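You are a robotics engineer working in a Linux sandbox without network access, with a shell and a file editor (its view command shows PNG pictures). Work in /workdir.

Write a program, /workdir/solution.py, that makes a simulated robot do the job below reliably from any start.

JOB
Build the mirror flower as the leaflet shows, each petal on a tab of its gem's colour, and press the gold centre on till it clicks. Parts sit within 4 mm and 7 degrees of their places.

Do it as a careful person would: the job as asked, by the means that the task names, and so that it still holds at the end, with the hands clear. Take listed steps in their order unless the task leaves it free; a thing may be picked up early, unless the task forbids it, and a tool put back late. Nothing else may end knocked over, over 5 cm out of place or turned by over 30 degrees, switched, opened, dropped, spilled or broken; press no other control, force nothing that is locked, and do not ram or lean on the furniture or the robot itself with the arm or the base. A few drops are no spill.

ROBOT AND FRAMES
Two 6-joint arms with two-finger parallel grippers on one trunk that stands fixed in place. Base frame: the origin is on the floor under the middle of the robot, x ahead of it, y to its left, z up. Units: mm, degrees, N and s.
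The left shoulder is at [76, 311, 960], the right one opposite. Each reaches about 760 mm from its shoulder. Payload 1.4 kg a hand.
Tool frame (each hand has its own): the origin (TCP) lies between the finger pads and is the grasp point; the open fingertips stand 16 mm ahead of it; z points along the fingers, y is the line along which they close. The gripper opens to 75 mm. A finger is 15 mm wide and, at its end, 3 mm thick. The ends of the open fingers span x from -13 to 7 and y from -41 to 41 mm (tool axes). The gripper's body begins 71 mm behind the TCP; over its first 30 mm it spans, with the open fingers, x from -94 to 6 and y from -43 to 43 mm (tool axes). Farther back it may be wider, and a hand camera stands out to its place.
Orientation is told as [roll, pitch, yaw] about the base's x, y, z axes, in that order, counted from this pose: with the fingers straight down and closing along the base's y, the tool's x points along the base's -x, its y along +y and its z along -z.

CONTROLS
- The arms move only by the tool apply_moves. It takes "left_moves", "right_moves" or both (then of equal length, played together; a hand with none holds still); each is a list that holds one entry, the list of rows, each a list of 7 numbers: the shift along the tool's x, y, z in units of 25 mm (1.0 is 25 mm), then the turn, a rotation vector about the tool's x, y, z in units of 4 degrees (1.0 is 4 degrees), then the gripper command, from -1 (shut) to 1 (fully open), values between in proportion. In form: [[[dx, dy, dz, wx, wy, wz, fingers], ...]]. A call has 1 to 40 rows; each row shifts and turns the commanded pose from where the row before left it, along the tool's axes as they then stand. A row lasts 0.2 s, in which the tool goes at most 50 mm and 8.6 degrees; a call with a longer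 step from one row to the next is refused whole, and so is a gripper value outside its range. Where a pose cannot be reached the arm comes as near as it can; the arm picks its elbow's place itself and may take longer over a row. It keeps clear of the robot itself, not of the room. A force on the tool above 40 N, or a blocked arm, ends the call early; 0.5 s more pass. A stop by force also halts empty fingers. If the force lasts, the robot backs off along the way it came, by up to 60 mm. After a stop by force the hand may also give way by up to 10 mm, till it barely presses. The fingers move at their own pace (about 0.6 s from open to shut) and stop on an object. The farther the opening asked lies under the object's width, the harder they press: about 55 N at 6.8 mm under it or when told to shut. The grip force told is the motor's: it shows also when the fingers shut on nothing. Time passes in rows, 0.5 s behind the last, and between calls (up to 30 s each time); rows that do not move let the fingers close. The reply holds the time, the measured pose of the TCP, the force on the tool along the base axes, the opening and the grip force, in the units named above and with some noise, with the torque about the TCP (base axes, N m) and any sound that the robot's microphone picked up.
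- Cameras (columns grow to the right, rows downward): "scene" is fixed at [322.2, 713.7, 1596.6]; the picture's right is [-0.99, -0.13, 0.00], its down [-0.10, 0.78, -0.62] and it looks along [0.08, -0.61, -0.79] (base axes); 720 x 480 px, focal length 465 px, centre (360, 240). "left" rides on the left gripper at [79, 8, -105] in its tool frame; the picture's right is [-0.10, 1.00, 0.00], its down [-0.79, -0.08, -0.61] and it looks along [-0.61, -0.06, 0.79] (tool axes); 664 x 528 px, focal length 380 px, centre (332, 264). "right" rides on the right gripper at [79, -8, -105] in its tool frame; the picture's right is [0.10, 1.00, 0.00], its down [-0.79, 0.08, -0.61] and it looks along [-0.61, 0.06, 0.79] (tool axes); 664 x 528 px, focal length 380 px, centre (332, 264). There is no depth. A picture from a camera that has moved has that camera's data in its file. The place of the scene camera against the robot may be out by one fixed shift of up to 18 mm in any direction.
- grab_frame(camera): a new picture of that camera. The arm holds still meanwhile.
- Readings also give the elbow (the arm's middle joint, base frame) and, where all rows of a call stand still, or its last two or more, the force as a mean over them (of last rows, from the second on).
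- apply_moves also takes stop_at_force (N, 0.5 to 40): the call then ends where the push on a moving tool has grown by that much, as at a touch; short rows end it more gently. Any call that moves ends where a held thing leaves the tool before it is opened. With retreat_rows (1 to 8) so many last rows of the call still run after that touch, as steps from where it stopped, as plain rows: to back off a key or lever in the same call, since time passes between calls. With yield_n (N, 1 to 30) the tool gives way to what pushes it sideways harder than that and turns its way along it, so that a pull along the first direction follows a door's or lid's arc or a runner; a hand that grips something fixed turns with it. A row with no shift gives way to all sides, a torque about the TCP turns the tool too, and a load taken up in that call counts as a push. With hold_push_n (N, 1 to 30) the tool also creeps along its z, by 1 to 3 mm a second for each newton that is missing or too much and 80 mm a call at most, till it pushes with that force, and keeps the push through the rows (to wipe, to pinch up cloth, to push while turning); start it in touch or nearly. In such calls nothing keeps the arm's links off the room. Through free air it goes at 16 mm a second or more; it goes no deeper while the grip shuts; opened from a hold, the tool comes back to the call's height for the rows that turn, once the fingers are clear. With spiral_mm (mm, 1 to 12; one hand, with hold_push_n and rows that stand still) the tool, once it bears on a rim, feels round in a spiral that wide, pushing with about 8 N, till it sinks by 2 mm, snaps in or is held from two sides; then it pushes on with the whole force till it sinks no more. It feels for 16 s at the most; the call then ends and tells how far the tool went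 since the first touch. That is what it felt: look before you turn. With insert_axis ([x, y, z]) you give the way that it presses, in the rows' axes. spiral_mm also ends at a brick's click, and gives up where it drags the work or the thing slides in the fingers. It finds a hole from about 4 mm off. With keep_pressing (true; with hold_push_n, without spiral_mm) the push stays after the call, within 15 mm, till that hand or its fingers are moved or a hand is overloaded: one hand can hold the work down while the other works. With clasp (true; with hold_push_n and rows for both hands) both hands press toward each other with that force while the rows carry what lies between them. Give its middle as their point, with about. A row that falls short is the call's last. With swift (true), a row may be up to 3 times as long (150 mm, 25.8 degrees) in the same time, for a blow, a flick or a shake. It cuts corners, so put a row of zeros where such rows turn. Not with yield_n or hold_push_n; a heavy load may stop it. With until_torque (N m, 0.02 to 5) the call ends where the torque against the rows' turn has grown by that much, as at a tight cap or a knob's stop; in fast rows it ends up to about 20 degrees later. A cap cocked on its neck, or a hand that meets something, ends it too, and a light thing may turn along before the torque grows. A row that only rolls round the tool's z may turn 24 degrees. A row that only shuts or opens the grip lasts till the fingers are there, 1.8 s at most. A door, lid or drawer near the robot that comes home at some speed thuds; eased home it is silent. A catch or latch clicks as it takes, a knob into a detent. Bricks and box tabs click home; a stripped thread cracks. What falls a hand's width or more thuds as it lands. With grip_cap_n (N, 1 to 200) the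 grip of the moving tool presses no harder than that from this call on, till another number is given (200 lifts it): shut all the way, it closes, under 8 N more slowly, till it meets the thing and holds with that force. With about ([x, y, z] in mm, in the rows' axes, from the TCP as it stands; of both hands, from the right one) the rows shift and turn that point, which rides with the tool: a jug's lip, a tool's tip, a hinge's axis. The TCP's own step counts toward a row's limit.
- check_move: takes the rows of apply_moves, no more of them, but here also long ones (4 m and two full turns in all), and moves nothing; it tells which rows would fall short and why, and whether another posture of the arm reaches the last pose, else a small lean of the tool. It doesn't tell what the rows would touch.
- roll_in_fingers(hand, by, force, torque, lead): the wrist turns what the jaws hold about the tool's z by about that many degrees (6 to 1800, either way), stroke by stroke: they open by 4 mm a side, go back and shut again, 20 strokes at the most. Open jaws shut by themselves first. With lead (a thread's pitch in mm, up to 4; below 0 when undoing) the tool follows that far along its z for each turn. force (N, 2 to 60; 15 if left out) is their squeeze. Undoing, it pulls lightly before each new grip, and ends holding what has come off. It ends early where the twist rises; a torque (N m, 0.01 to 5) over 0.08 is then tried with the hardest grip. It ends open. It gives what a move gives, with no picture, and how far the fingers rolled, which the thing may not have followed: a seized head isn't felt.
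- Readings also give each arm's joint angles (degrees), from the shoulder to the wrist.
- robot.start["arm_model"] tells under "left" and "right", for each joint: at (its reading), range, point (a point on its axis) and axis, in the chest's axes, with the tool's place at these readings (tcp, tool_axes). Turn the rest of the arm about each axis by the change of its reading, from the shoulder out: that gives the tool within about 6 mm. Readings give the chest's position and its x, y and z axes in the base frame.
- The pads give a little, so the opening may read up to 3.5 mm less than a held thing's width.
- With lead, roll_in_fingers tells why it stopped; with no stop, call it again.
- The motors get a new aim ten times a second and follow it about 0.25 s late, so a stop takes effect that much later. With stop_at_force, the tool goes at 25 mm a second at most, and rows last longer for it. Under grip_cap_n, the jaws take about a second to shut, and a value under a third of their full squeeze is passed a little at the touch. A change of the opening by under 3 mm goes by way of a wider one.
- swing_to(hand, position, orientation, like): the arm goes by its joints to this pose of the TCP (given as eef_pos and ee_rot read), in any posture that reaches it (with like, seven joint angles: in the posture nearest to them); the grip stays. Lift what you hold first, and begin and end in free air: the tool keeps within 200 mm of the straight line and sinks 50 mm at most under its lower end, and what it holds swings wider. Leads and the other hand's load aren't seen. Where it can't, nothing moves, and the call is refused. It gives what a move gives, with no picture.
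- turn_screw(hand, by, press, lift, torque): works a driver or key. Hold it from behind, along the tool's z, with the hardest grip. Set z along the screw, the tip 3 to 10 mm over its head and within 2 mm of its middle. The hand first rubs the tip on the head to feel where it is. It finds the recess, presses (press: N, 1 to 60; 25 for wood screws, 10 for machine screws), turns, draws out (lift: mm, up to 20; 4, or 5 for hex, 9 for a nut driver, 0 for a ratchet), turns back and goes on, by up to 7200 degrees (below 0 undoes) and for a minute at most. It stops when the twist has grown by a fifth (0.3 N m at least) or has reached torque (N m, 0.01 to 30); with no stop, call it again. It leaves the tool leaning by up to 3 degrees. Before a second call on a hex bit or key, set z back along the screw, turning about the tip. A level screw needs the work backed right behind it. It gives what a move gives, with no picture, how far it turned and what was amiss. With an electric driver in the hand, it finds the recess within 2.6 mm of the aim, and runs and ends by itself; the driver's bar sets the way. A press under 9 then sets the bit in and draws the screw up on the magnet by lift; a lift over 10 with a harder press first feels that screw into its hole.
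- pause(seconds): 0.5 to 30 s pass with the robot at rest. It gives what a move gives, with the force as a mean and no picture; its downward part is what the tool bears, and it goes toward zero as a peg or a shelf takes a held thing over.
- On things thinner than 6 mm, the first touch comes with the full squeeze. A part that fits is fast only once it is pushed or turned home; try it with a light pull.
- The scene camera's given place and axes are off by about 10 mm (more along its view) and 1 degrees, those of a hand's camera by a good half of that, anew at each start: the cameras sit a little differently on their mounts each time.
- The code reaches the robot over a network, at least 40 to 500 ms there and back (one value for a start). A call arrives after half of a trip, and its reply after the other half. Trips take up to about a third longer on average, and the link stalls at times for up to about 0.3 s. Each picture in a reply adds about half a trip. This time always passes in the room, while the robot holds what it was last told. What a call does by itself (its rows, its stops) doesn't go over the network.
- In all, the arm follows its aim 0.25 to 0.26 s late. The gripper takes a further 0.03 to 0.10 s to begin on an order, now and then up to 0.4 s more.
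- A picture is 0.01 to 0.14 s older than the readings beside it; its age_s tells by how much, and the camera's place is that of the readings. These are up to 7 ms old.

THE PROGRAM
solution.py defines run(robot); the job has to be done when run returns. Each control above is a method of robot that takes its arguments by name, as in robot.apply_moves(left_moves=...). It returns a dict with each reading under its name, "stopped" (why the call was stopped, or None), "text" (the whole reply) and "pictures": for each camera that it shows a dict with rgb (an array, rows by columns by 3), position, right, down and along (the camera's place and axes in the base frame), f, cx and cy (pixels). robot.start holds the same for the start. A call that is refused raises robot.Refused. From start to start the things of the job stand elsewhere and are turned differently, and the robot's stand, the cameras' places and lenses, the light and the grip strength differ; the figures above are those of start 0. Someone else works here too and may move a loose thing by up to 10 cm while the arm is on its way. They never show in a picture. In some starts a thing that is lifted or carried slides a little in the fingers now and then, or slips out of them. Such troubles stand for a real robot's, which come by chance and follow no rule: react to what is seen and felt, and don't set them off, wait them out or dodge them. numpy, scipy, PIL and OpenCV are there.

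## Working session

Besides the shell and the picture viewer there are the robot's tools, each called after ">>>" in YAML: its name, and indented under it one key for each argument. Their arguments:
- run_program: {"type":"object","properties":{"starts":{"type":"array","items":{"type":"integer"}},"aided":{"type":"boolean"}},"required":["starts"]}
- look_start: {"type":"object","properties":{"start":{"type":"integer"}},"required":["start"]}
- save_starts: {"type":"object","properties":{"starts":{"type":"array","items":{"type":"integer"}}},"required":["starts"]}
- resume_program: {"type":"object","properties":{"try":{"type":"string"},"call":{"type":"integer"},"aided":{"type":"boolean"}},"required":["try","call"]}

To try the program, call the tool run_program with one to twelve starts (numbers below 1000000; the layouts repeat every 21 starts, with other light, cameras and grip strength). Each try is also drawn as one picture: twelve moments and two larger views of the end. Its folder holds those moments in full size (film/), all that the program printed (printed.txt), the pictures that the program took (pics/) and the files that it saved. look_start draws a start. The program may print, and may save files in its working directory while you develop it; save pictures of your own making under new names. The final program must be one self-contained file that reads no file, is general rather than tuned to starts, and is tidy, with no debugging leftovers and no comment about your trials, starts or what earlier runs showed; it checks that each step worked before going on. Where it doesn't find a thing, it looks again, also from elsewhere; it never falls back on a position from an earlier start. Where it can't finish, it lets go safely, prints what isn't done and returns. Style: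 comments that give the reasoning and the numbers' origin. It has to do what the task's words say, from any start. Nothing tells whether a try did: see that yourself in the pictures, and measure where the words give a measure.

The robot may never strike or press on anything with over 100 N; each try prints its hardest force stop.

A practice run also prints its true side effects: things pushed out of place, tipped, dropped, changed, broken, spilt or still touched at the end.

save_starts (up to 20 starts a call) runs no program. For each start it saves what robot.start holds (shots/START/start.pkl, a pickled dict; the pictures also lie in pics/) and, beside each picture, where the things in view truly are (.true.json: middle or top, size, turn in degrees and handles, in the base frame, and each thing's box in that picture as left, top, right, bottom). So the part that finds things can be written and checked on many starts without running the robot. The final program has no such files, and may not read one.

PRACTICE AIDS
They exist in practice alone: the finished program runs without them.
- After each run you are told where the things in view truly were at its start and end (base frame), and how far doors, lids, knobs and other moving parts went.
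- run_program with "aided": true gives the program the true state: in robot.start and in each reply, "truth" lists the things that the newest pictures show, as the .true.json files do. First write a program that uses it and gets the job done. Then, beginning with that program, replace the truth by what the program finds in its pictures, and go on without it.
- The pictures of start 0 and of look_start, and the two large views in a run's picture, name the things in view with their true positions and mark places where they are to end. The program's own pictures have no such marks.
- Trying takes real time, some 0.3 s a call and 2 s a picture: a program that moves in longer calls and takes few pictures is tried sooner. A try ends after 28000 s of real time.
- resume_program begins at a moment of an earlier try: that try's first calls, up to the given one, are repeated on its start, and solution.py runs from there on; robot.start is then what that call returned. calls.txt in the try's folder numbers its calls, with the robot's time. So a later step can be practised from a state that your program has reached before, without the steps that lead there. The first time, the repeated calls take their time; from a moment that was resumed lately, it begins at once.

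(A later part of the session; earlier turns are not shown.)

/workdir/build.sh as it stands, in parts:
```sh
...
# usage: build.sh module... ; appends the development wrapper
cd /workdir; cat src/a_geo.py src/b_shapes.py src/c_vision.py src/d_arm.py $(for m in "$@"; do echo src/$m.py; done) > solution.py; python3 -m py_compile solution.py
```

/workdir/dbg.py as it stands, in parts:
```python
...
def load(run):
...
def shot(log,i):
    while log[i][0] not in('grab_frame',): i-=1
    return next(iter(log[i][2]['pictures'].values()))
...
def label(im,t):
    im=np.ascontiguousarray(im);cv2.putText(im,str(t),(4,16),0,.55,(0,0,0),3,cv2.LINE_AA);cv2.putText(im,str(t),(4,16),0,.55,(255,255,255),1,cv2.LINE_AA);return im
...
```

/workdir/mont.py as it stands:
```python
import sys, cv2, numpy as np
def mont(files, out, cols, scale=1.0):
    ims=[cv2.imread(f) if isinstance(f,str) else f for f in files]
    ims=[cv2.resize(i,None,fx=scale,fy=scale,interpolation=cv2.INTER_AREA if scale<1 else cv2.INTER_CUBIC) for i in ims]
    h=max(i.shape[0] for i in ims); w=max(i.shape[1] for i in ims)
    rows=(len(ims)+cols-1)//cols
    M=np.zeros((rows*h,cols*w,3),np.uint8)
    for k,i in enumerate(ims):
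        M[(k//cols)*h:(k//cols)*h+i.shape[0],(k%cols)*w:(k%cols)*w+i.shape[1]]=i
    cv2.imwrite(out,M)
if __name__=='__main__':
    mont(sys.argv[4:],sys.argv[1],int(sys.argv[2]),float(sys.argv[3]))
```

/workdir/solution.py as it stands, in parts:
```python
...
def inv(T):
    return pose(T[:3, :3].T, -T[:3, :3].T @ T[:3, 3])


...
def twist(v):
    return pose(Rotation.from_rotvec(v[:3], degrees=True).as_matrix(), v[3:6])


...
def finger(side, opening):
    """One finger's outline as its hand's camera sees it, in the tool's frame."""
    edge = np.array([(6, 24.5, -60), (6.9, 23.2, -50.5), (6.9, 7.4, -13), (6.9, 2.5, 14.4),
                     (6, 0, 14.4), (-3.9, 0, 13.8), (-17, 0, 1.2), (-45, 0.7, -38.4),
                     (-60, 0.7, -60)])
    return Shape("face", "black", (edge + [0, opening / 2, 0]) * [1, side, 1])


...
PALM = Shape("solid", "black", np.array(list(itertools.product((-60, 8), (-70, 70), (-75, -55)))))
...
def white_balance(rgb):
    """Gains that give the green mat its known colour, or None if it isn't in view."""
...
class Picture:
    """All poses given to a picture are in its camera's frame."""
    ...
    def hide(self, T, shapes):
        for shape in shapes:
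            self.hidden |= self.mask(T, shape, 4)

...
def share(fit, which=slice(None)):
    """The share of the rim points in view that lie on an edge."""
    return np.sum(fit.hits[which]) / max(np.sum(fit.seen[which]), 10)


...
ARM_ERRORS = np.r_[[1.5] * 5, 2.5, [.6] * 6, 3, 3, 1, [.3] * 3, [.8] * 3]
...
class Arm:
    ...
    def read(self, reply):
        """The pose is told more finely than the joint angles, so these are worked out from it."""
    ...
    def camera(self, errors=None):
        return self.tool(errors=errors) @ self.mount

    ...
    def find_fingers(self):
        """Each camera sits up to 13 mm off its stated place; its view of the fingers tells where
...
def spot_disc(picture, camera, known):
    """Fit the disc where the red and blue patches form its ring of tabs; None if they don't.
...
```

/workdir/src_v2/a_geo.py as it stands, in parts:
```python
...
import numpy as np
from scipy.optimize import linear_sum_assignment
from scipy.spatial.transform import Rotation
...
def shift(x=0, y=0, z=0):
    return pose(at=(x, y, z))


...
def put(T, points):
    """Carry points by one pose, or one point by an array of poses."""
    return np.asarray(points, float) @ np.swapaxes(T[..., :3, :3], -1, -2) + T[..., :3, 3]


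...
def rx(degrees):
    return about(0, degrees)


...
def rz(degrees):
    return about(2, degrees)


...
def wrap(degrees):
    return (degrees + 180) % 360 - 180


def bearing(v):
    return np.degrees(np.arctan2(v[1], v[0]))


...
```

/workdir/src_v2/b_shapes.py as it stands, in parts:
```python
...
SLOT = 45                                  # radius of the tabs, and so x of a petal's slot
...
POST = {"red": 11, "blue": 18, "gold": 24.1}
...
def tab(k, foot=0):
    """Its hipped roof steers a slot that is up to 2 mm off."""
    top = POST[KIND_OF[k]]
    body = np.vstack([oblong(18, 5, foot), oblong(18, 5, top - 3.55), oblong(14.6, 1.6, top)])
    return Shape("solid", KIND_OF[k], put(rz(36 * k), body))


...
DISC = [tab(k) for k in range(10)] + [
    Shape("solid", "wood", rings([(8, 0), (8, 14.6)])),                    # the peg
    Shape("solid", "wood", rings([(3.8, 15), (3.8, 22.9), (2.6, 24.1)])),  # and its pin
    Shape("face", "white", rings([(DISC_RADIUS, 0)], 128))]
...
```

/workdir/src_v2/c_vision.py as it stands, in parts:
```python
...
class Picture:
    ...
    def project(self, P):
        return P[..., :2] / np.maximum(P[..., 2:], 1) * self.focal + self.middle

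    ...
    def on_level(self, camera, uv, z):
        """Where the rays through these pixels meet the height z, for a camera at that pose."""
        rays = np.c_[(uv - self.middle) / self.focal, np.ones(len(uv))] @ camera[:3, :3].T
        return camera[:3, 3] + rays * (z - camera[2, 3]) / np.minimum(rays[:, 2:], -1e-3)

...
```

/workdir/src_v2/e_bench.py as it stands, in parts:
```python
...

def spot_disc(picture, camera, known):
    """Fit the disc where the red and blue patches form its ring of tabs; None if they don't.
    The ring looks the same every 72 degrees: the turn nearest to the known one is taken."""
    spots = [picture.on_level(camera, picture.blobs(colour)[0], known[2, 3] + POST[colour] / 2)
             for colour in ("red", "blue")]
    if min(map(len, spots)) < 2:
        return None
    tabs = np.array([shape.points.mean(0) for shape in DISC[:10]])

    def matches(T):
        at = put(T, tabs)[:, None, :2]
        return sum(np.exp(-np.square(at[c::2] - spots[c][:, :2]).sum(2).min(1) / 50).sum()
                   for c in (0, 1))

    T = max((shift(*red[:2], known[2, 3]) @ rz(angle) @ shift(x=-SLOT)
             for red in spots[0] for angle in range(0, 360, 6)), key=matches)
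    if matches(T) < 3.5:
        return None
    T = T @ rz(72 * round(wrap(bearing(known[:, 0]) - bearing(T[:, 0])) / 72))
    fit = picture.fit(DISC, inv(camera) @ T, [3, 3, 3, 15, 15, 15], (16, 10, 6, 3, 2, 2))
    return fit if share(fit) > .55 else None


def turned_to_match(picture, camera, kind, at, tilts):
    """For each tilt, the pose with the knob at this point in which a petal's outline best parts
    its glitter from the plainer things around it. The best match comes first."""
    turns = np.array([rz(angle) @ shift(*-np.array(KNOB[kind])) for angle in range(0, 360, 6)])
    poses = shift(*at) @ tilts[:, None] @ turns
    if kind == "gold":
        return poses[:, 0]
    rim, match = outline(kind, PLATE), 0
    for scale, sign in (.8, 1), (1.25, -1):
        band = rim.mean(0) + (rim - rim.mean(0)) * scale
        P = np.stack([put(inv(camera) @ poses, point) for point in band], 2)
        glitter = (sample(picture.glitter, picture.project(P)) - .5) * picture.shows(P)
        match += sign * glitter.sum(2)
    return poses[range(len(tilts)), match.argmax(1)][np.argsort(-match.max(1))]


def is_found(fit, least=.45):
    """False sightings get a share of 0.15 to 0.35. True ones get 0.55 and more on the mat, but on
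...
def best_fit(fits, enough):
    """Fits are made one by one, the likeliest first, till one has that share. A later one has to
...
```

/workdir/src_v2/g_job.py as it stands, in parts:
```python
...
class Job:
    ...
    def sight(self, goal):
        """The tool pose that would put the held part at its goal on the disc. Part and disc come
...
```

View /workdir/runs/015_start22/film.png

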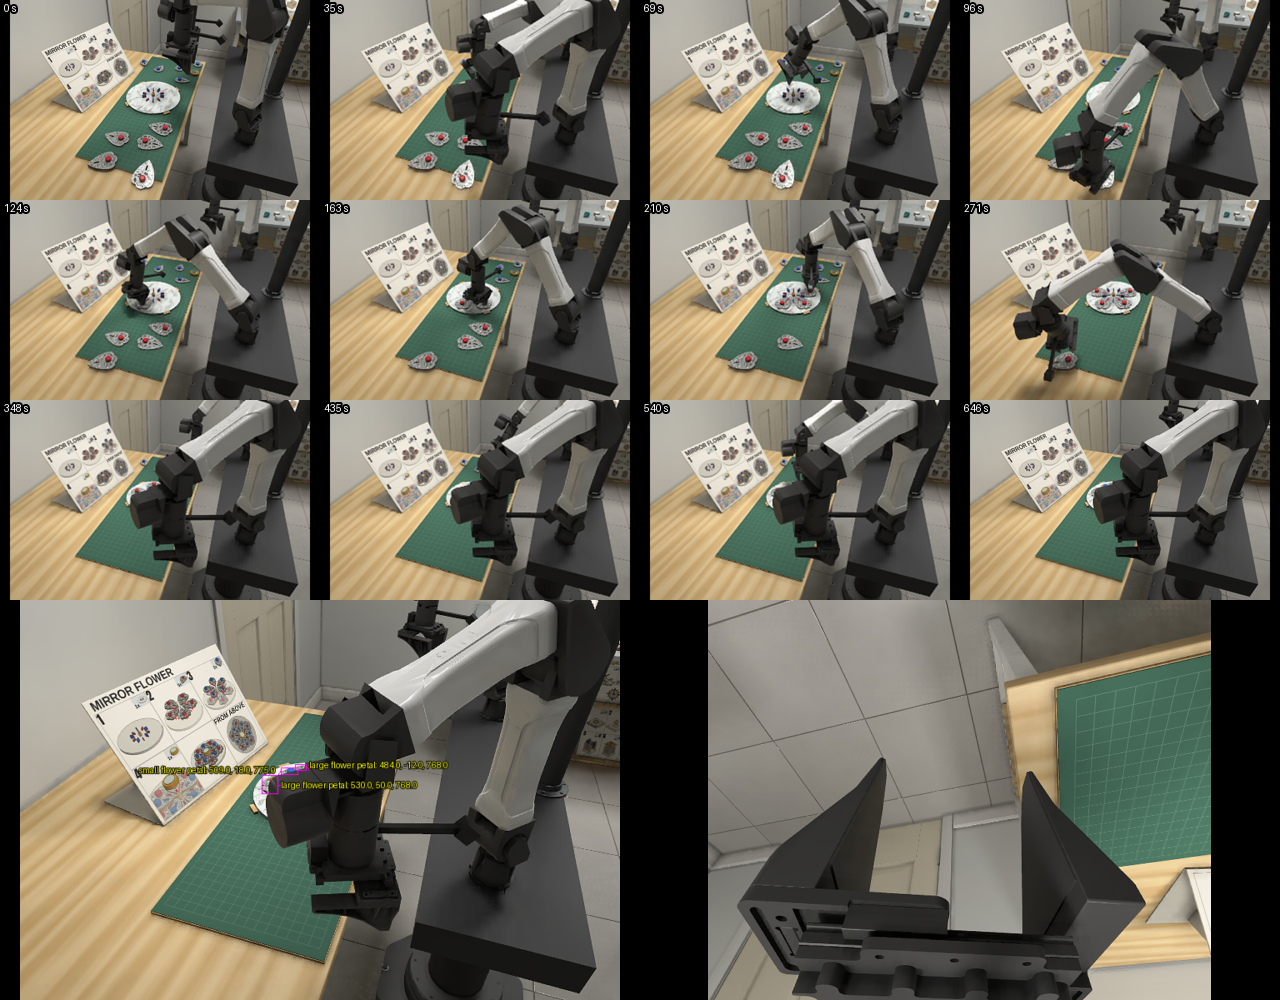

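```bash
cd /workdir; cat show.py; cat dbg.py; python3 show.py 015_start28 disc; ls runs/015_start28/pics | head -60
```

```text
"""python3 show.py run [tags]: the notes of a run"""
exec(open('solution.py').read());exec(open('dbg.py').read())
log,N=load(sys.argv[1])
for tag,i,k in N:
    if sys.argv[2:] and tag not in sys.argv[2:]: continue
    o=[]
    for a,v in k.items():
        if a=='fit': f=Fit(*v);o.append(f'share {share(f):.2f}/{f.seen.sum():.0f}')
        elif a=='shown': o.append(' '.join(f'{p[0][0]}{np.int32(knob(Part(*p)).round())}' for p in v))
        elif a in('camera','mount','disc','gains','filled'): pass
        else: o.append(f'{a} {round(float(v),2) if isinstance(v,(float,np.floating)) else v}')
    print(i,tag,*o)
"""helpers for looking at logs; exec after the solution's source"""
import pickle,sys,time
from mont import mont
np.set_printoptions(precision=2,suppress=True,linewidth=220)
import glob
class Lazy(dict):
    def __missing__(s,k):
        if k!='rgb': raise KeyError(k)
        return np.ascontiguousarray(cv2.imread(s['file'])[...,::-1])
def load(run):
    d=sorted(glob.glob(f'/workdir/runs/{run}*'))[-1]
    log,N=pickle.load(open(d+'/log.pkl','rb'))
    files={c:sorted(glob.glob(f'{d}/pics/*_{c}.png'),key=lambda f:int(f.split('/')[-1].split('_')[0])) for c in('left','right','scene')}
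    want={c:sum(c in (o.get('pictures') or {}) for _,_,o in log) for c in files}
    for c in files: files[c]=[None]*(want[c]-len(files[c]))+files[c][-want[c]:] if want[c] else []
    for _,_,o in log:
        for c in list(o.get('pictures') or {}): o['pictures'][c]=Lazy(o['pictures'][c],file=files[c].pop(0))
    return log,N
def shot(log,i):
    while log[i][0] not in('grab_frame',): i-=1
    return next(iter(log[i][2]['pictures'].values()))
def draw(pic,items,z=1,col=(0,255,255)):
    im=cv2.resize(pic.rgb[...,::-1],None,fx=z,fy=z,interpolation=cv2.INTER_CUBIC)
    for shapes,T in items:
        for s in shapes:
            P=put(T,pic.rim(T,s));P=P[P[:,2]>10]
            if len(P)>2: cv2.polylines(im,[np.int32((pic.project(P).clip(-3000,3000)*z+(z-1)/2)*16)],True,col,1,cv2.LINE_AA,4)
    return im
def label(im,t):
    im=np.ascontiguousarray(im);cv2.putText(im,str(t),(4,16),0,.55,(0,0,0),3,cv2.LINE_AA);cv2.putText(im,str(t),(4,16),0,.55,(255,255,255),1,cv2.LINE_AA);return im
ONE=np.ones(3,np.float32)
5 disc ok True share 0.96 surprise 3.55
7 disc ok True share 0.89 surprise 1.36
9 disc ok True share 0.85 surprise 2.18
11 disc ok True share 0.89 surprise 3.3
13 disc ok True share 0.87 surprise 4.62
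15 disc ok True share 0.83 surprise 3.47
17 disc ok True share 0.84 surprise 2.98
23 disc ok True share 0.58 surprise 8.08
25 disc ok False share 0.61 surprise 90.21
27 disc ok False share 0.92 surprise 99.48
29 disc ok False share 0.85 surprise 104.34
31 disc ok False share None surprise None
33 disc ok False share 0.94 surprise 93.88
35 disc ok False share 0.88 surprise 99.97
41 disc ok False share None surprise None
44 disc ok False share None surprise None
47 disc ok True share 0.56 surprise 11.36
49 disc ok False share 0.89 surprise 139.94
51 disc ok False share 0.95 surprise 122.13
53 disc ok False share 0.87 surprise 114.28
55 disc ok False share 0.92 surprise 135.07
57 disc ok False share 0.91 surprise 126.49
59 disc ok False share 0.9 surprise 111.35
000_left.json
000_left.png
000_right.json
000_right.png
000_scene.json
000_scene.png
005_right.json
005_right.png
006_right.json
006_right.png
008_right.json
008_right.png
011_right.json
011_right.png
013_right.json
013_right.png
016_right.json
016_right.png
018_right.json
018_right.png
021_right.json
021_right.png
024_right.json
024_right.png
028_left.json
028_left.png
029_left.json
029_left.png
031_left.json
031_left.png
034_left.json
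034_left.png
036_left.json
036_left.png
039_left.json
039_left.png
041_left.json
041_left.png
044_left.json
044_left.png
050_left.json
050_left.png
051_left.json
051_left.png
053_left.json
053_left.png
054_left.json
054_left.png
057_left.json
057_left.png
058_left.json
058_left.png
061_left.json
061_left.png
064_left.json
064_left.png
066_left.json
066_left.png
069_left.json
069_left.png
```

```bash
cd /workdir; cat mont.py; cat > t13.py <<'E'
exec(open('solution.py').read());exec(open('dbg.py').read())
log,N=load('015_start28')
ims=[]
for i in (22,23,25,41,44,47):
    s=shot(log,i);g=white_balance(s['rgb']);print(i,g)
    ims.append(label(s['rgb'][...,::-1].copy(),i))
cv2.imwrite('v.png',np.vstack([np.hstack(ims[:3]),np.hstack(ims[3:])]))
E
python3 t13.py
```

```text
import sys, cv2, numpy as np
def mont(files, out, cols, scale=1.0):
    ims=[cv2.imread(f) if isinstance(f,str) else f for f in files]
    ims=[cv2.resize(i,None,fx=scale,fy=scale,interpolation=cv2.INTER_AREA if scale<1 else cv2.INTER_CUBIC) for i in ims]
    h=max(i.shape[0] for i in ims); w=max(i.shape[1] for i in ims)
    rows=(len(ims)+cols-1)//cols
    M=np.zeros((rows*h,cols*w,3),np.uint8)
    for k,i in enumerate(ims):
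        M[(k//cols)*h:(k//cols)*h+i.shape[0],(k%cols)*w:(k%cols)*w+i.shape[1]]=i
    cv2.imwrite(out,M)
if __name__=='__main__':
    mont(sys.argv[4:],sys.argv[1],int(sys.argv[2]),float(sys.argv[3]))
22 [0.97 1.   1.  ]
23 [0.97 1.   1.  ]
25 [0.96 1.   1.  ]
41 [0.96 1.   1.  ]
44 [0.97 1.   1.  ]
47 [0.96 1.   1.  ]
```

View /workdir/v.png

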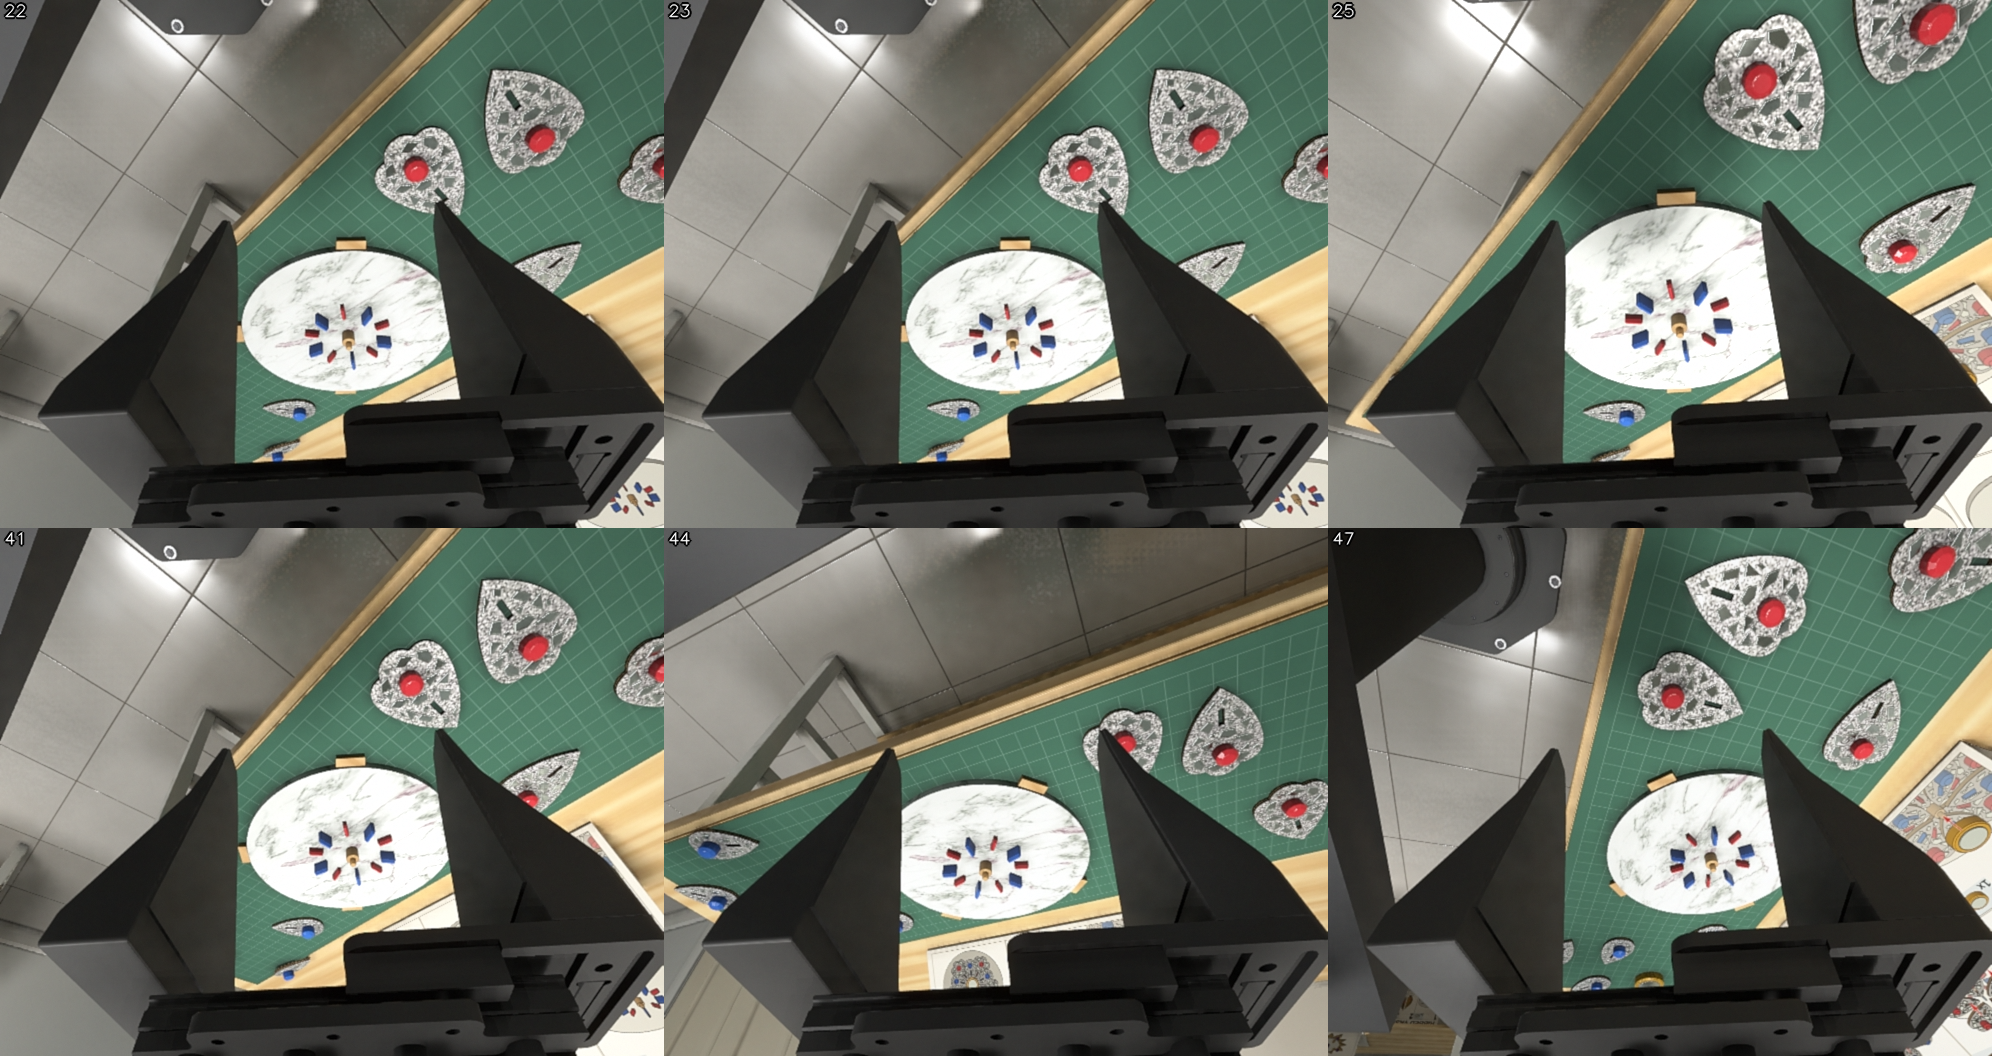

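```bash
cd /workdir; cat replay.py; cat > t14.py <<'E'
exec(open('solution.py').read());exec(open('dbg.py').read())
class R: pass
def cases(run):
    log,N=load(run)
    r=R();r.start=log[0][2]
    looks={}
    for tag,i,k in N:
        if tag=='look':
            nm=log[i][1]['camera'];looks.setdefault(nm,k)
    disc=next(k['disc'] for t,i,k in N if t=='look')
    for tag,i,k in N:
        if tag!='disc': continue
        nm=log[i][1]['camera']
        arm=Arm(r,nm,np.zeros(len(ARM_ERRORS)))
        j=i
        while nm+'_ee_rot' not in log[j][2]: j-=1
        arm.read(log[j][2]);arm.command=arm.q.copy()
        if nm in looks: arm.mount=looks[nm]['mount'];arm.gains=looks[nm]['gains']
        else:
            class RR:
                def grab_frame(s,camera): return log[i][2]
            arm.robot=RR();arm.find_fingers()
        pic=Picture(shot(log,i),arm.gains);pic.hide(inv(arm.mount), [finger(1, arm.opening), finger(-1, arm.opening), PALM])
        yield i,nm,pic,arm.camera(),disc,k
if __name__=='__main__':
  rng=np.random.default_rng(0)
  for run in sys.argv[1:]:
    o=[]
    for i,nm,pic,cam,disc,k in cases(run):
        s=[]
        for t in range(3):
            c=cam@twist(np.r_[rng.normal(0,2,3),rng.normal(0,6,3)]*(t>0))
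            f=spot_disc(pic,c,disc);s.append(0 if f is None else int(100*share(f)))
        o.append(f"{i}{nm[0]}:"+'/'.join(map(str,s)))
    print(run,*o)
E
time python3 t14.py 015_start28 015_start35 015_start22 015_start26
```

```text
"""re-run observe on logged pictures: replay.py run"""
exec(open('solution.py').read());exec(open('dbg.py').read())
def note(tag,**k):
    if tag in TAGS: print('   ',tag,*[f'share {share(Fit(*v)):.2f}/{Fit(*v).seen.sum():.0f}' if a=='fit' else f'{a} {round(float(v),2) if isinstance(v,(float,np.floating)) else v}' for a,v in k.items()])
def picture_at(log,i,mount,gains=None):
    s=shot(log,i);j=i
    while log[j][0]!='grab_frame': j-=1
    name=log[j][1]['camera']
    while name+'_width' not in log[j][2]: j-=1
    w=log[j][2][name+'_width'];g=white_balance(s['rgb'])
    p=Picture(s,gains if gains is not None else ONE if g is None else g);p.hide(inv(mount),[finger(1,w),finger(-1,w),PALM]);return p,name
015_start28 5r:95/0/95 7r:89/70/89 9r:85/0/0 11r:88/88/0 13r:87/0/86 15r:0/0/0 17r:0/0/84 23l:59/60/86 25l:0/85/0 27l:91/0/91 29l:85/0/0 31l:92/0/92 33l:94/94/94 35l:89/89/89 41l:69/89/62 44l:0/0/56 47l:83/61/0 49l:84/0/88 51l:93/93/0 53l:85/0/0 55l:91/91/0 57l:88/0/88 59l:89/89/89
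015_start35 5r:0/0/0 8r:0/0/0 11r:0/0/0 14r:0/0/0 17r:90/90/90 19r:75/75/74 21r:81/81/79 23r:79/79/0 25r:75/0/79 27r:90/91/0 29r:74/75/76 35l:86/0/86 37l:85/59/84 39l:94/94/94 41l:85/0/85 43l:93/0/0 45l:89/0/89 47l:88/0/88
015_start22 5r:80/81/81 7r:84/84/84 9r:84/84/84 11r:87/86/86 13r:87/87/87 15r:89/89/89 17r:86/86/86 23l:92/92/92 25l:89/89/89 27l:79/79/79 29l:79/79/79 31l:91/0/91 33l:84/84/84 35l:81/81/81
015_start26 5r:70/0/76 7r:77/76/76 9r:84/84/84 11r:74/77/74 13r:78/77/0 15r:86/86/86 17r:76/77/0 23l:78/75/73 25l:89/0/89 27l:85/85/85 29l:88/88/88 31l:93/0/0 33l:87/87/87 35l:82/82/82
real	1m17.254s
user	1m14.469s
sys	0m0.750s
```

```bash
cd /workdir; python3 - <<'E'
p='src/e_bench.py';s=open(p).read()
a=s.index('def spot_disc');b=s.index('def turned_to_match')
new='''def spot_disc(picture, camera, known):
    """Fit the disc where the red and blue patches form its ring of tabs; None if they don't."""
    blobs = [picture.blobs(colour)[0] for colour in ("red", "blue")]
    if min(map(len, blobs)) < 2:
        return None
    tabs = np.array([shape.points.mean(0) for shape in DISC[:10]])
    turns = np.array([rz(angle) @ shift(x=-SLOT) for angle in range(0, 360, 6)])

    def misses(poses):
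        """From each tab to the nearest patch of its colour, in mm across the line of sight."""
        P = np.stack([put(poses, tab) for tab in tabs], -2)
        uv = picture.project(P)[..., None, :]
        pixels = [np.linalg.norm(uv[..., c::2, :, :] - blobs[c], axis=-1).min(-1) for c in (0, 1)]
        return np.concatenate(pixels, -1) * P[..., 2].mean(-1, keepdims=True) / picture.focal

    def drawn_to_patches(T):
        spread = np.array([4, 4, 4, 20, 20, 20])
        v = least_squares(lambda v: np.r_[misses(T @ twist(v * spread)) / 1.5, v / 2], np.zeros(6),
                          loss="cauchy", max_nfev=40).x
        return T @ twist(v * spread)

    # Each red patch is tried as a tab. Till the arm's errors are known, the camera may be
    # pitched by up to 6 degrees more or less than is read.
    guesses = []
    for pitch in range(-6, 7, 3):
        reds = picture.on_level(camera @ rx(pitch), blobs[0], known[2, 3] + POST["red"] / 2)
        guesses += [inv(camera @ rx(pitch)) @ shift(*red[:2], known[2, 3]) @ turns for red in reds]
    guesses = np.concatenate(guesses)
    matches = np.exp(-misses(guesses) ** 2 / 30).sum(1)
    fit = best_fit((picture.fit(DISC, drawn_to_patches(guesses[n]), [3, 3, 3, 15, 15, 15], reaches)
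                    for n in np.argsort(-matches)[:3]
                    for reaches in ((6, 4, 3, 2, 2), (16, 10, 6, 3, 2, 2))), .8)
    if share(fit) < .6:
        return None
    # The ring looks the same every 72 degrees: the turn nearest to the known one is taken.
    turn = rz(72 * round(wrap(bearing(known[:, 0]) - bearing((camera @ fit.pose)[:, 0])) / 72))
    return picture.fit(DISC, fit.pose @ turn, [3, 3, 3, 15, 15, 15], (2, 2))


'''
open(p,'w').write(s[:a]+new+s[b:])
p='src/a_geo.py';s=open(p).read()
s=s.replace("from scipy.optimize import linear_sum_assignment","from scipy.optimize import least_squares, linear_sum_assignment")
open(p,'w').write(s)
E
./build.sh e_bench f_plan g_job dev; (python3 t14.py 015_start28 015_start35 > /tmp/a.txt &  time python3 t14.py 015_start22 015_start26; wait; cat /tmp/a.txt)
```

```text
015_start22 5r:81/81/81 7r:85/85/85 9r:84/84/84 11r:87/86/86 13r:87/87/87 15r:89/89/89 17r:86/86/86 23l:92/92/92 25l:89/89/89 27l:79/0/79 29l:79/0/79 31l:91/91/91 33l:84/84/84 35l:81/81/81
015_start26 5r:80/72/76 7r:77/77/77 9r:84/84/84 11r:77/76/77 13r:85/85/84 15r:86/86/86 17r:77/77/77 23l:74/74/74 25l:89/89/89 27l:85/85/85 29l:88/88/88 31l:93/93/93 33l:88/87/88 35l:83/83/82
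015_start28 5r:96/95/96 7r:89/89/89 9r:85/85/85 11r:88/88/88 13r:87/87/87 15r:83/83/83 17r:83/83/83 23l:84/84/84 25l:86/86/86 27l:91/91/91 29l:85/85/85 31l:92/92/92 33l:94/94/94 35l:89/89/89 41l:90/90/90 44l:86/86/86 47l:86/86/86 49l:87/87/87 51l:93/93/93 53l:85/85/85 55l:91/90/90 57l:88/88/88 59l:89/89/89
015_start35 5r:0/0/0 8r:0/0/0 11r:0/0/0 14r:0/0/0 17r:89/90/90 19r:75/75/75 21r:79/79/79 23r:80/80/80 25r:79/76/78 27r:90/90/90 29r:75/76/76 35l:86/86/86 37l:84/84/84 39l:94/94/94 41l:85/85/85 43l:93/93/93 45l:89/89/89 47l:88/88/88
real	1m4.426s
user	1m3.012s
sys	0m0.250s
```

```bash
cd /workdir; cat > t13.py <<'E'
exec(open('solution.py').read());exec(open('dbg.py').read())
ims=[]
log,N=load('015_start35')
for i in (5,8,14,17): ims.append(label(shot(log,i)['rgb'][...,::-1].copy(),i))
log,N=load('015_start22')
ims.append(label(shot(log,27)['rgb'][...,::-1].copy(),'22:27'))
i=[i for t,i,k in N if t=='inspect'][-1]
ims.append(label(shot(log,i)['rgb'][...,::-1].copy(),'22: last inspect'))
mont(ims,'v.png',3,.85)
E
python3 t13.py
```

```text
(no output)
```

View /workdir/v.png

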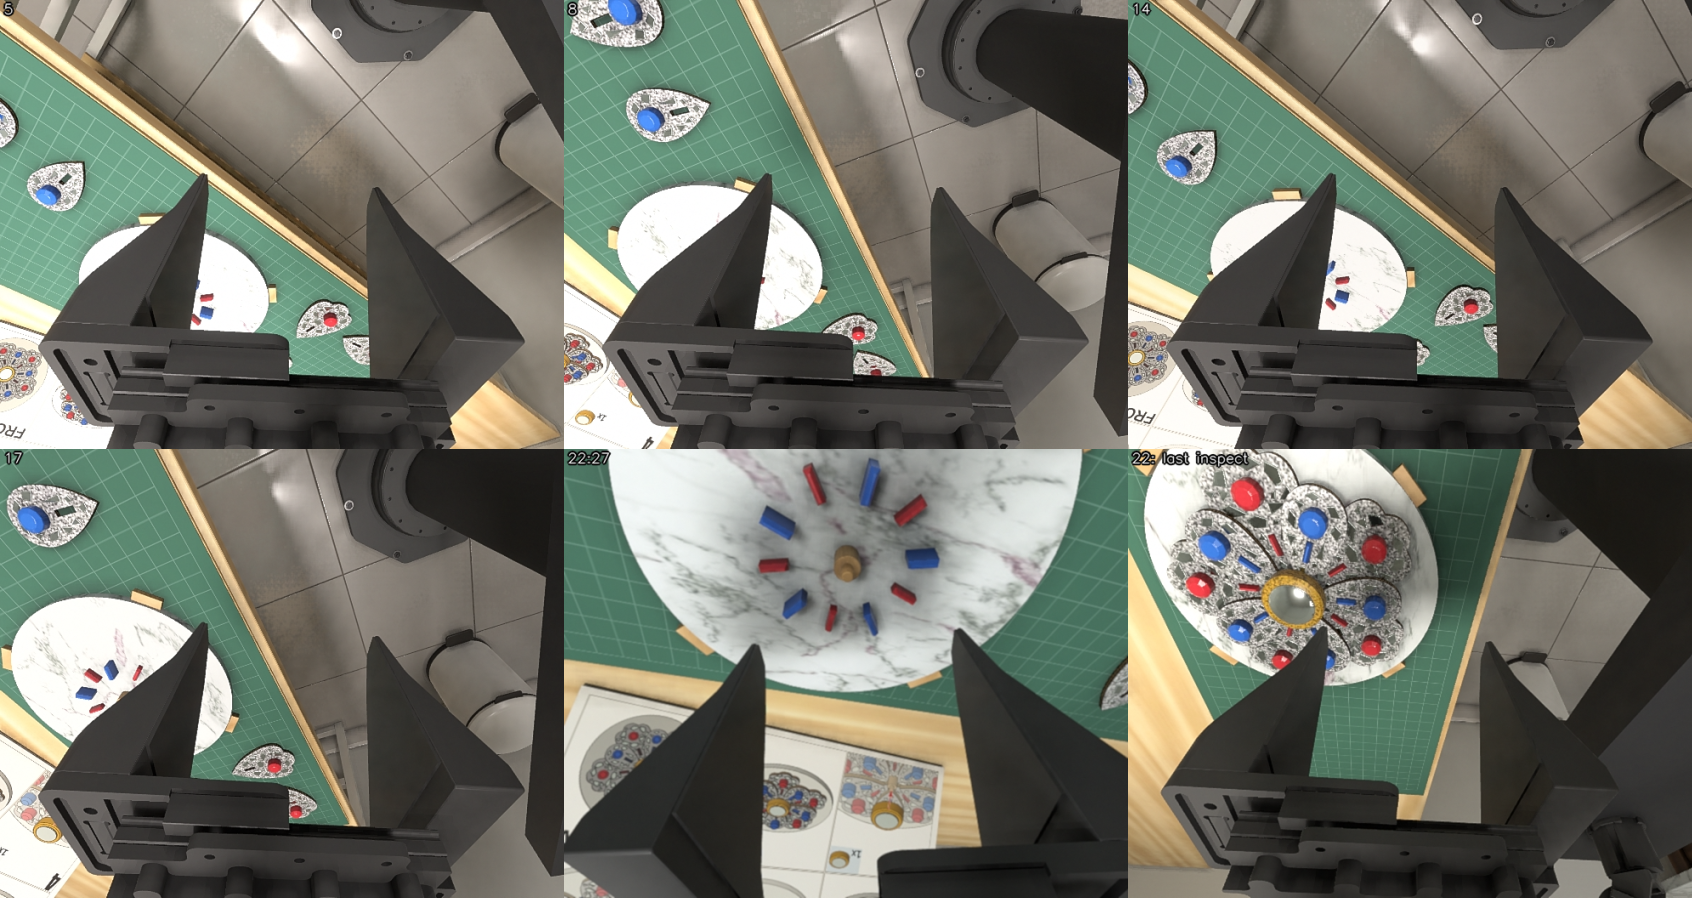

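```bash
cd /workdir; for r in 35 26 31; do echo == $r; python3 show.py 015_start$r carry down sunk push inspect | cut -c1-150; done; python3 - <<'E'
exec(open('solution.py').read());exec(open('dbg.py').read())
for r in ('26','31'):
    log,N=load('015_start'+r)
    for i,(n,kw,o) in enumerate(log):
        if 'out of reach' in o.get('text',''):
            print(r,i,n,[l for l in o['text'].splitlines() if 'reach' in l or 'joint' in l]);print('  prev',[l for l in log[i-2][2]['text'].splitlines() if 'joint' in l])
E
```

```text
== 35
49 carry text left red [513.19 272.54 760.13] -> 2 turn -105 lean 40 tilt 0/0
55 down miss [-0.14  0.05 -0.07 -0.36 -0.39 -0.6 ]
64 sunk left [-0.07 -0.23  0.19  1.79 -0.38  0.41]
67 carry text left red [651.2  168.77 759.61] -> 4 turn -135 lean 35 tilt 0/0
73 down miss [ 0.09  0.4  -0.01 -0.8  -0.82 -2.23]
87 sunk left [ 0.03  0.56 -0.35 -0.37 -0.47  0.11]
90 carry text left red [508.91 368.39 760.95] -> 6 turn 105 lean 40 tilt 0/10
95 down miss [ 0.17  0.29  0.   -0.2  -1.04 -1.74]
106 sunk left [ 0.14  1.02 -0.25 -0.21  1.01 -0.75]
110 carry text right red [499.8  140.42 759.86] -> None turn -165 lean 40 tilt 0/0
116 down miss [ 0.09 -0.11  0.2   0.38 -0.63 -0.83]
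123 carry text left red [706.2  325.38 763.85] -> None turn -135 lean 56 tilt 0/22
127 carry text left red [704.51 213.93 765.97] -> None turn 15 lean 45 tilt 0/0
131 down miss [ 0.19  0.57  0.07 -1.55  0.44 -5.43]
138 carry text right red [508.29 143.95 765.  ] -> 0 turn 15 lean 40 tilt 10/0
145 down miss [ 0.2  -0.05 -0.02  0.68  0.96 -0.8 ]
162 sunk left [ 0.04  0.04  0.05 -1.89 -0.32 -3.8 ]
165 carry text right red [ 648.29 -296.05  765.  ] -> 8 turn 105 lean 35 tilt 0/0
172 down miss [-0.02  0.35  0.08  0.79  2.06  0.31]
182 sunk left [-0.1   0.53 -0.35 -0.95  0.78  0.15]
187 inspect unseen {8}
189 inspect unseen set()
189 carry text right blue [ 569.32 -271.72  758.47] -> 1 turn -15 lean 40 tilt 10/4
191 carry text right blue [ 686.8  -466.18  770.77] -> 9 turn 45 lean 45 tilt 0/0
198 down miss [ 0.19  1.2  -0.12 -4.13  1.04 -7.56]
218 sunk left [ 0.04  0.86  0.2   0.2  -0.33  0.45]
221 carry text right blue [ 561.34 -253.71  768.66] -> 1 turn -15 lean 40 tilt 10/0
228 down miss [-0.02  0.79  0.06 -1.72 -0.39 -1.22]
238 sunk left [-0.18  0.35 -0.2   1.11 -0.98 -3.04]
241 carry text right blue [ 563.95 -428.44  772.36] -> 5 turn -105 lean 25 tilt 0/0
247 down miss [ 0.27  0.19  0.31 -0.07  2.39  1.52]
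261 sunk left [-0.19  0.97  0.19  0.17  1.3  -1.67]
264 carry text right blue [ 518.92 -329.89  769.01] -> 7 turn 105 lean 25 tilt 0/0
270 down miss [-0.08  0.32 -0.02 -1.45  0.5  -0.41]
282 sunk left [-0.27  0.45 -0.68  0.14  0.28 -0.42]
285 carry text right blue [ 750.06 -340.19  770.27] -> None turn 15 lean 53 tilt 0/0
290 down miss [ 0.25  1.19  0.25 -3.78  2.06 -6.12]
300 carry text right blue [ 741.64 -346.18  770.28] -> None turn 15 lean 53 tilt 0/3
305 down miss [ 0.13  0.91  0.27 -2.7   1.18 -4.4 ]
311 carry text right blue [ 507.57 -416.05  769.04] -> 3 turn -75 lean 35 tilt 0/0
315 down miss [ 0.19 -0.07  0.12 -0.26  0.38  0.61]
331 sunk left [ -0.29   2.32   0.33  -5.07  -0.75 -10.64]
340 sunk left [-0.24  0.59 -0.06  0.9  -1.5  -0.2 ]
345 inspect unseen {8}
347 inspect unseen set()
347 carry text right gold [ 466.8  -499.21  757.24] -> 10 turn -105 lean 35 tilt 0/8
353 down miss [ 0.41  0.11  0.14  1.3   0.19 -1.39]
370 sunk left [ 0.04  0.87  0.09 -0.89 -0.4   0.41]
377 inspect unseen {8}
379 inspect unseen set()
== 26
37 carry text left red [448.01 335.63 761.6 ] -> 2 turn 15 lean 0 tilt 0/0
41 down miss [-0.07 -0.49 -0.27  2.07 -0.97 -0.69]
52 sunk left [ 0.04 -0.44 -1.33  1.62  0.28 -0.01]
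55 carry text left red [452.77 474.48 760.73] -> 4 turn -75 lean 0 tilt 0/0
59 down miss [ 0.2  -0.31 -0.09  1.84 -0.36 -0.78]
70 sunk left [ 0.18  0.25  0.85  0.43  0.38 -0.15]
73 carry text left red [392.61 242.93 765.52] -> 6 turn 75 lean 10 tilt 0/1
80 down miss [-0.28 -0.75 -0.16  3.99 -0.5  -0.58]
92 sunk left [0.15 0.2  1.44 0.46 0.79 0.27]
95 carry text left red [602.45 272.87 761.22] -> 0 turn -15 lean 30 tilt 0/0
99 down miss [-0.25 -0.13 -0.35  0.09 -1.01 -0.65]
118 sunk left [-0.38  0.36 -0.19  0.24  0.64  0.24]
121 carry text left red [646.   455.99 761.42] -> 8 turn 45 lean 35 tilt 0/1
126 down miss [ 0.1   0.23  0.07  0.04  0.77 -3.08]
138 sunk left [-0.02  0.49 -0.31 -0.47  0.07  0.41]
143 inspect unseen set()
144 carry text right blue [ 458.61 -231.8   757.57] -> 5 turn -75 lean 20 tilt 0/0
149 down miss [ 0.13 -0.46  0.04  4.36  1.42 -0.9 ]
160 sunk left [ 0.25  0.37 -0.97  0.5   0.44 -0.42]
163 carry text right blue [ 449.8  -321.01  757.41] -> 7 turn 75 lean 20 tilt 0/1
169 down miss [ 0.06 -0.28  0.2   2.83 -0.46 -0.48]
184 sunk left [ -0.21   0.59   0.55  -0.77  -0.79 -10.76]
191 sunk left [-0.21  0.22  0.94  2.29  0.55 -0.71]
194 carry text right blue [ 573.32 -231.96  769.87] -> 9 turn 45 lean 35 tilt 0/1
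200 down miss [ 0.06  0.33  0.14 -1.08  1.28 -0.43]
212 sunk left [-0.28  0.66  0.45 -0.59  0.68  0.2 ]
215 carry text right blue [ 604.58 -139.51  770.75] -> None turn -105 lean 30 tilt 0/1
220 down miss [-0.17  1.68  0.09 -5.85 -1.28 -6.97]
227 carry text left blue [ 369.65 -110.09  768.65] -> 1 turn -75 lean 25 tilt 0/0
232 down miss [-0.36 -0.3   0.13  1.95 -0.65  0.24]
240 sunk left [ 0.02 -0.1   0.22  0.37  0.9  -0.66]
244 carry text right blue [ 689.91 -282.28  764.72] -> None turn -15 lean 45 tilt 0/9
248 down miss [-0.1   0.87  0.34 -2.52  0.34 -6.66]
255 carry text left blue [369.54 210.46 768.9 ] -> 3 turn -45 lean 0 tilt 0/0
259 down miss [-0.09 -0.59 -0.    1.73  0.27  0.14]
269 sunk left [-0.15  0.03 -0.12 -0.05  0.1  -0.05]
274 inspect unseen {1}
276 inspect unseen set()
277 carry text right gold [ 409.44 -398.46  751.97] -> 10 turn -105 lean 30 tilt 0/9
282 down miss [ 0.4   0.59  0.14 -1.57  0.67 -0.07]
296 sunk left [-0.4   0.43  0.03 -0.27 -0.78  0.  ]
306 inspect unseen {8}
308 inspect unseen set()
== 31
39 carry text left red [399.87 321.12 756.84] -> 4 turn -75 lean 0 tilt 0/5
43 down miss [ 0.19 -0.68  0.03  3.8  -0.66 -1.18]
55 sunk left [ 0.29 -0.08 -0.51  1.86 -0.03 -0.14]
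58 carry text left red [588.04 349.15 765.19] -> 2 turn -75 lean 30 tilt 0/8
63 down miss [ 0.12  0.21  0.12 -0.39 -0.58 -2.03]
74 sunk left [ 0.56  0.67  0.08 -0.07  0.38 -0.48]
87 carry text left red [607.58 169.88 762.67] -> 6 turn 75 lean 35 tilt 0/1
93 down miss [ 0.04  0.03 -0.06 -0.03 -0.18 -1.77]
105 sunk left [0.24 0.25 0.44 0.52 1.16 0.39]
109 carry text right red [400.92 106.54 764.65] -> None turn -75 lean 20 tilt 0/1
113 down miss [ 0.14  0.05  0.12 -0.09  0.99 -0.64]
120 carry text right red [ 521.69 -371.88  768.29] -> 8 turn 45 lean 20 tilt 0/0
126 down miss [-0.07  0.12  0.09 -0.86  0.44 -0.76]
135 sunk left [ 0.41 -0.03 -0.66 -0.96  1.1  -0.36]
138 carry text right red [448.65 189.96 768.59] -> 0 turn 45 lean 35 tilt 0/0
143 down miss [-0.4   0.17 -0.12 -1.78 -1.65 -2.45]
154 sunk left [ 0.2   0.05 -0.12 -0.69 -0.58  0.22]
159 inspect unseen set()
159 carry text right blue [ 405.13 -353.19  767.42] -> 7 turn 45 lean 0 tilt 0/2
166 down miss [ 0.04 -0.34 -0.25  0.73  0.32 -0.06]
182 sunk left [-0.11 -0.51  1.48 -0.47 -0.52 -1.6 ]
185 carry text right blue [ 454.54 -439.34  767.09] -> 9 turn 45 lean 25 tilt 0/1
190 down miss [-0.07 -0.18 -0.14 -0.51  0.19  0.03]
199 sunk left [ 0.18  0.03 -0.37 -0.19 -0.68 -0.42]
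202 carry text right blue [ 533.63 -538.99  767.79] -> 1 turn -15 lean 30 tilt 0/13
207 down miss [-0.    0.04 -0.13 -2.65 -0.92  0.62]
216 sunk left [ 0.19 -0.12 -0.42 -0.32  0.   -0.2 ]
219 carry text right blue [ 611.59 -367.56  771.4 ] -> 3 turn -105 lean 30 tilt 0/0
225 down miss [ 0.18  0.38  0.01 -1.32  2.01  0.48]
236 sunk left [ 0.54  0.01  0.26 -0.45  0.21 -1.28]
239 carry text right blue [ 677.37 -471.75  773.93] -> None turn -135 lean 53 tilt 0/12
244 down miss [-0.31  0.36 -0.2  -1.28 -0.31  0.18]
250 carry text right blue [ 379.71 -455.6   772.43] -> 5 turn -45 lean 0 tilt 0/0
255 down miss [-0.1  -0.61  0.25  0.43  0.2  -0.05]
266 sunk left [ 0.84 -0.12 -0.92 -0.64  0.78 -1.61]
271 inspect unseen set()
271 carry text right gold [ 570.31 -286.15  764.51] -> 10 turn -45 lean 20 tilt 0/1
276 down miss [ 0.14  0.36 -0.2  -2.48 -0.74  0.09]
285 sunk left [ 0.2   0.22 -0.17 -1.37  0.63  0.46]
292 inspect unseen set()
26 297 apply_moves ['left_joint angles: [-39.3, 5.3, 0.0, 108.5, 63.6, 90.2, -18.3]', 'right_joint angles: [36.8, 56.4, 0.0, 65.7, 25.1, 84.5, -4.2]', "right hand out of reach, approached as far as the arm can: row 1 (row 1: the arm can't take that pose from this posture; short by 0.0 mm and 3.0 degrees)", "right joints allow a turn about the tool's z of: [120.0, -110.0]"]
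  prev []
31 75 apply_moves ['left_joint angles: [36.8, 60.7, 0.0, 59.0, 31.3, 106.3, 28.8]', "left hand out of reach, approached as far as the arm can: row 1 (row 1: the arm can't take that pose from this posture; short by 0.0 mm and 3.0 degrees)", 'right_joint angles: [-38.6, 7.7, 0.0, 108.6, 67.9, 89.0, -21.9]', "left joints allow a turn about the tool's z of: [150.0, -90.0]"]
  prev []
```

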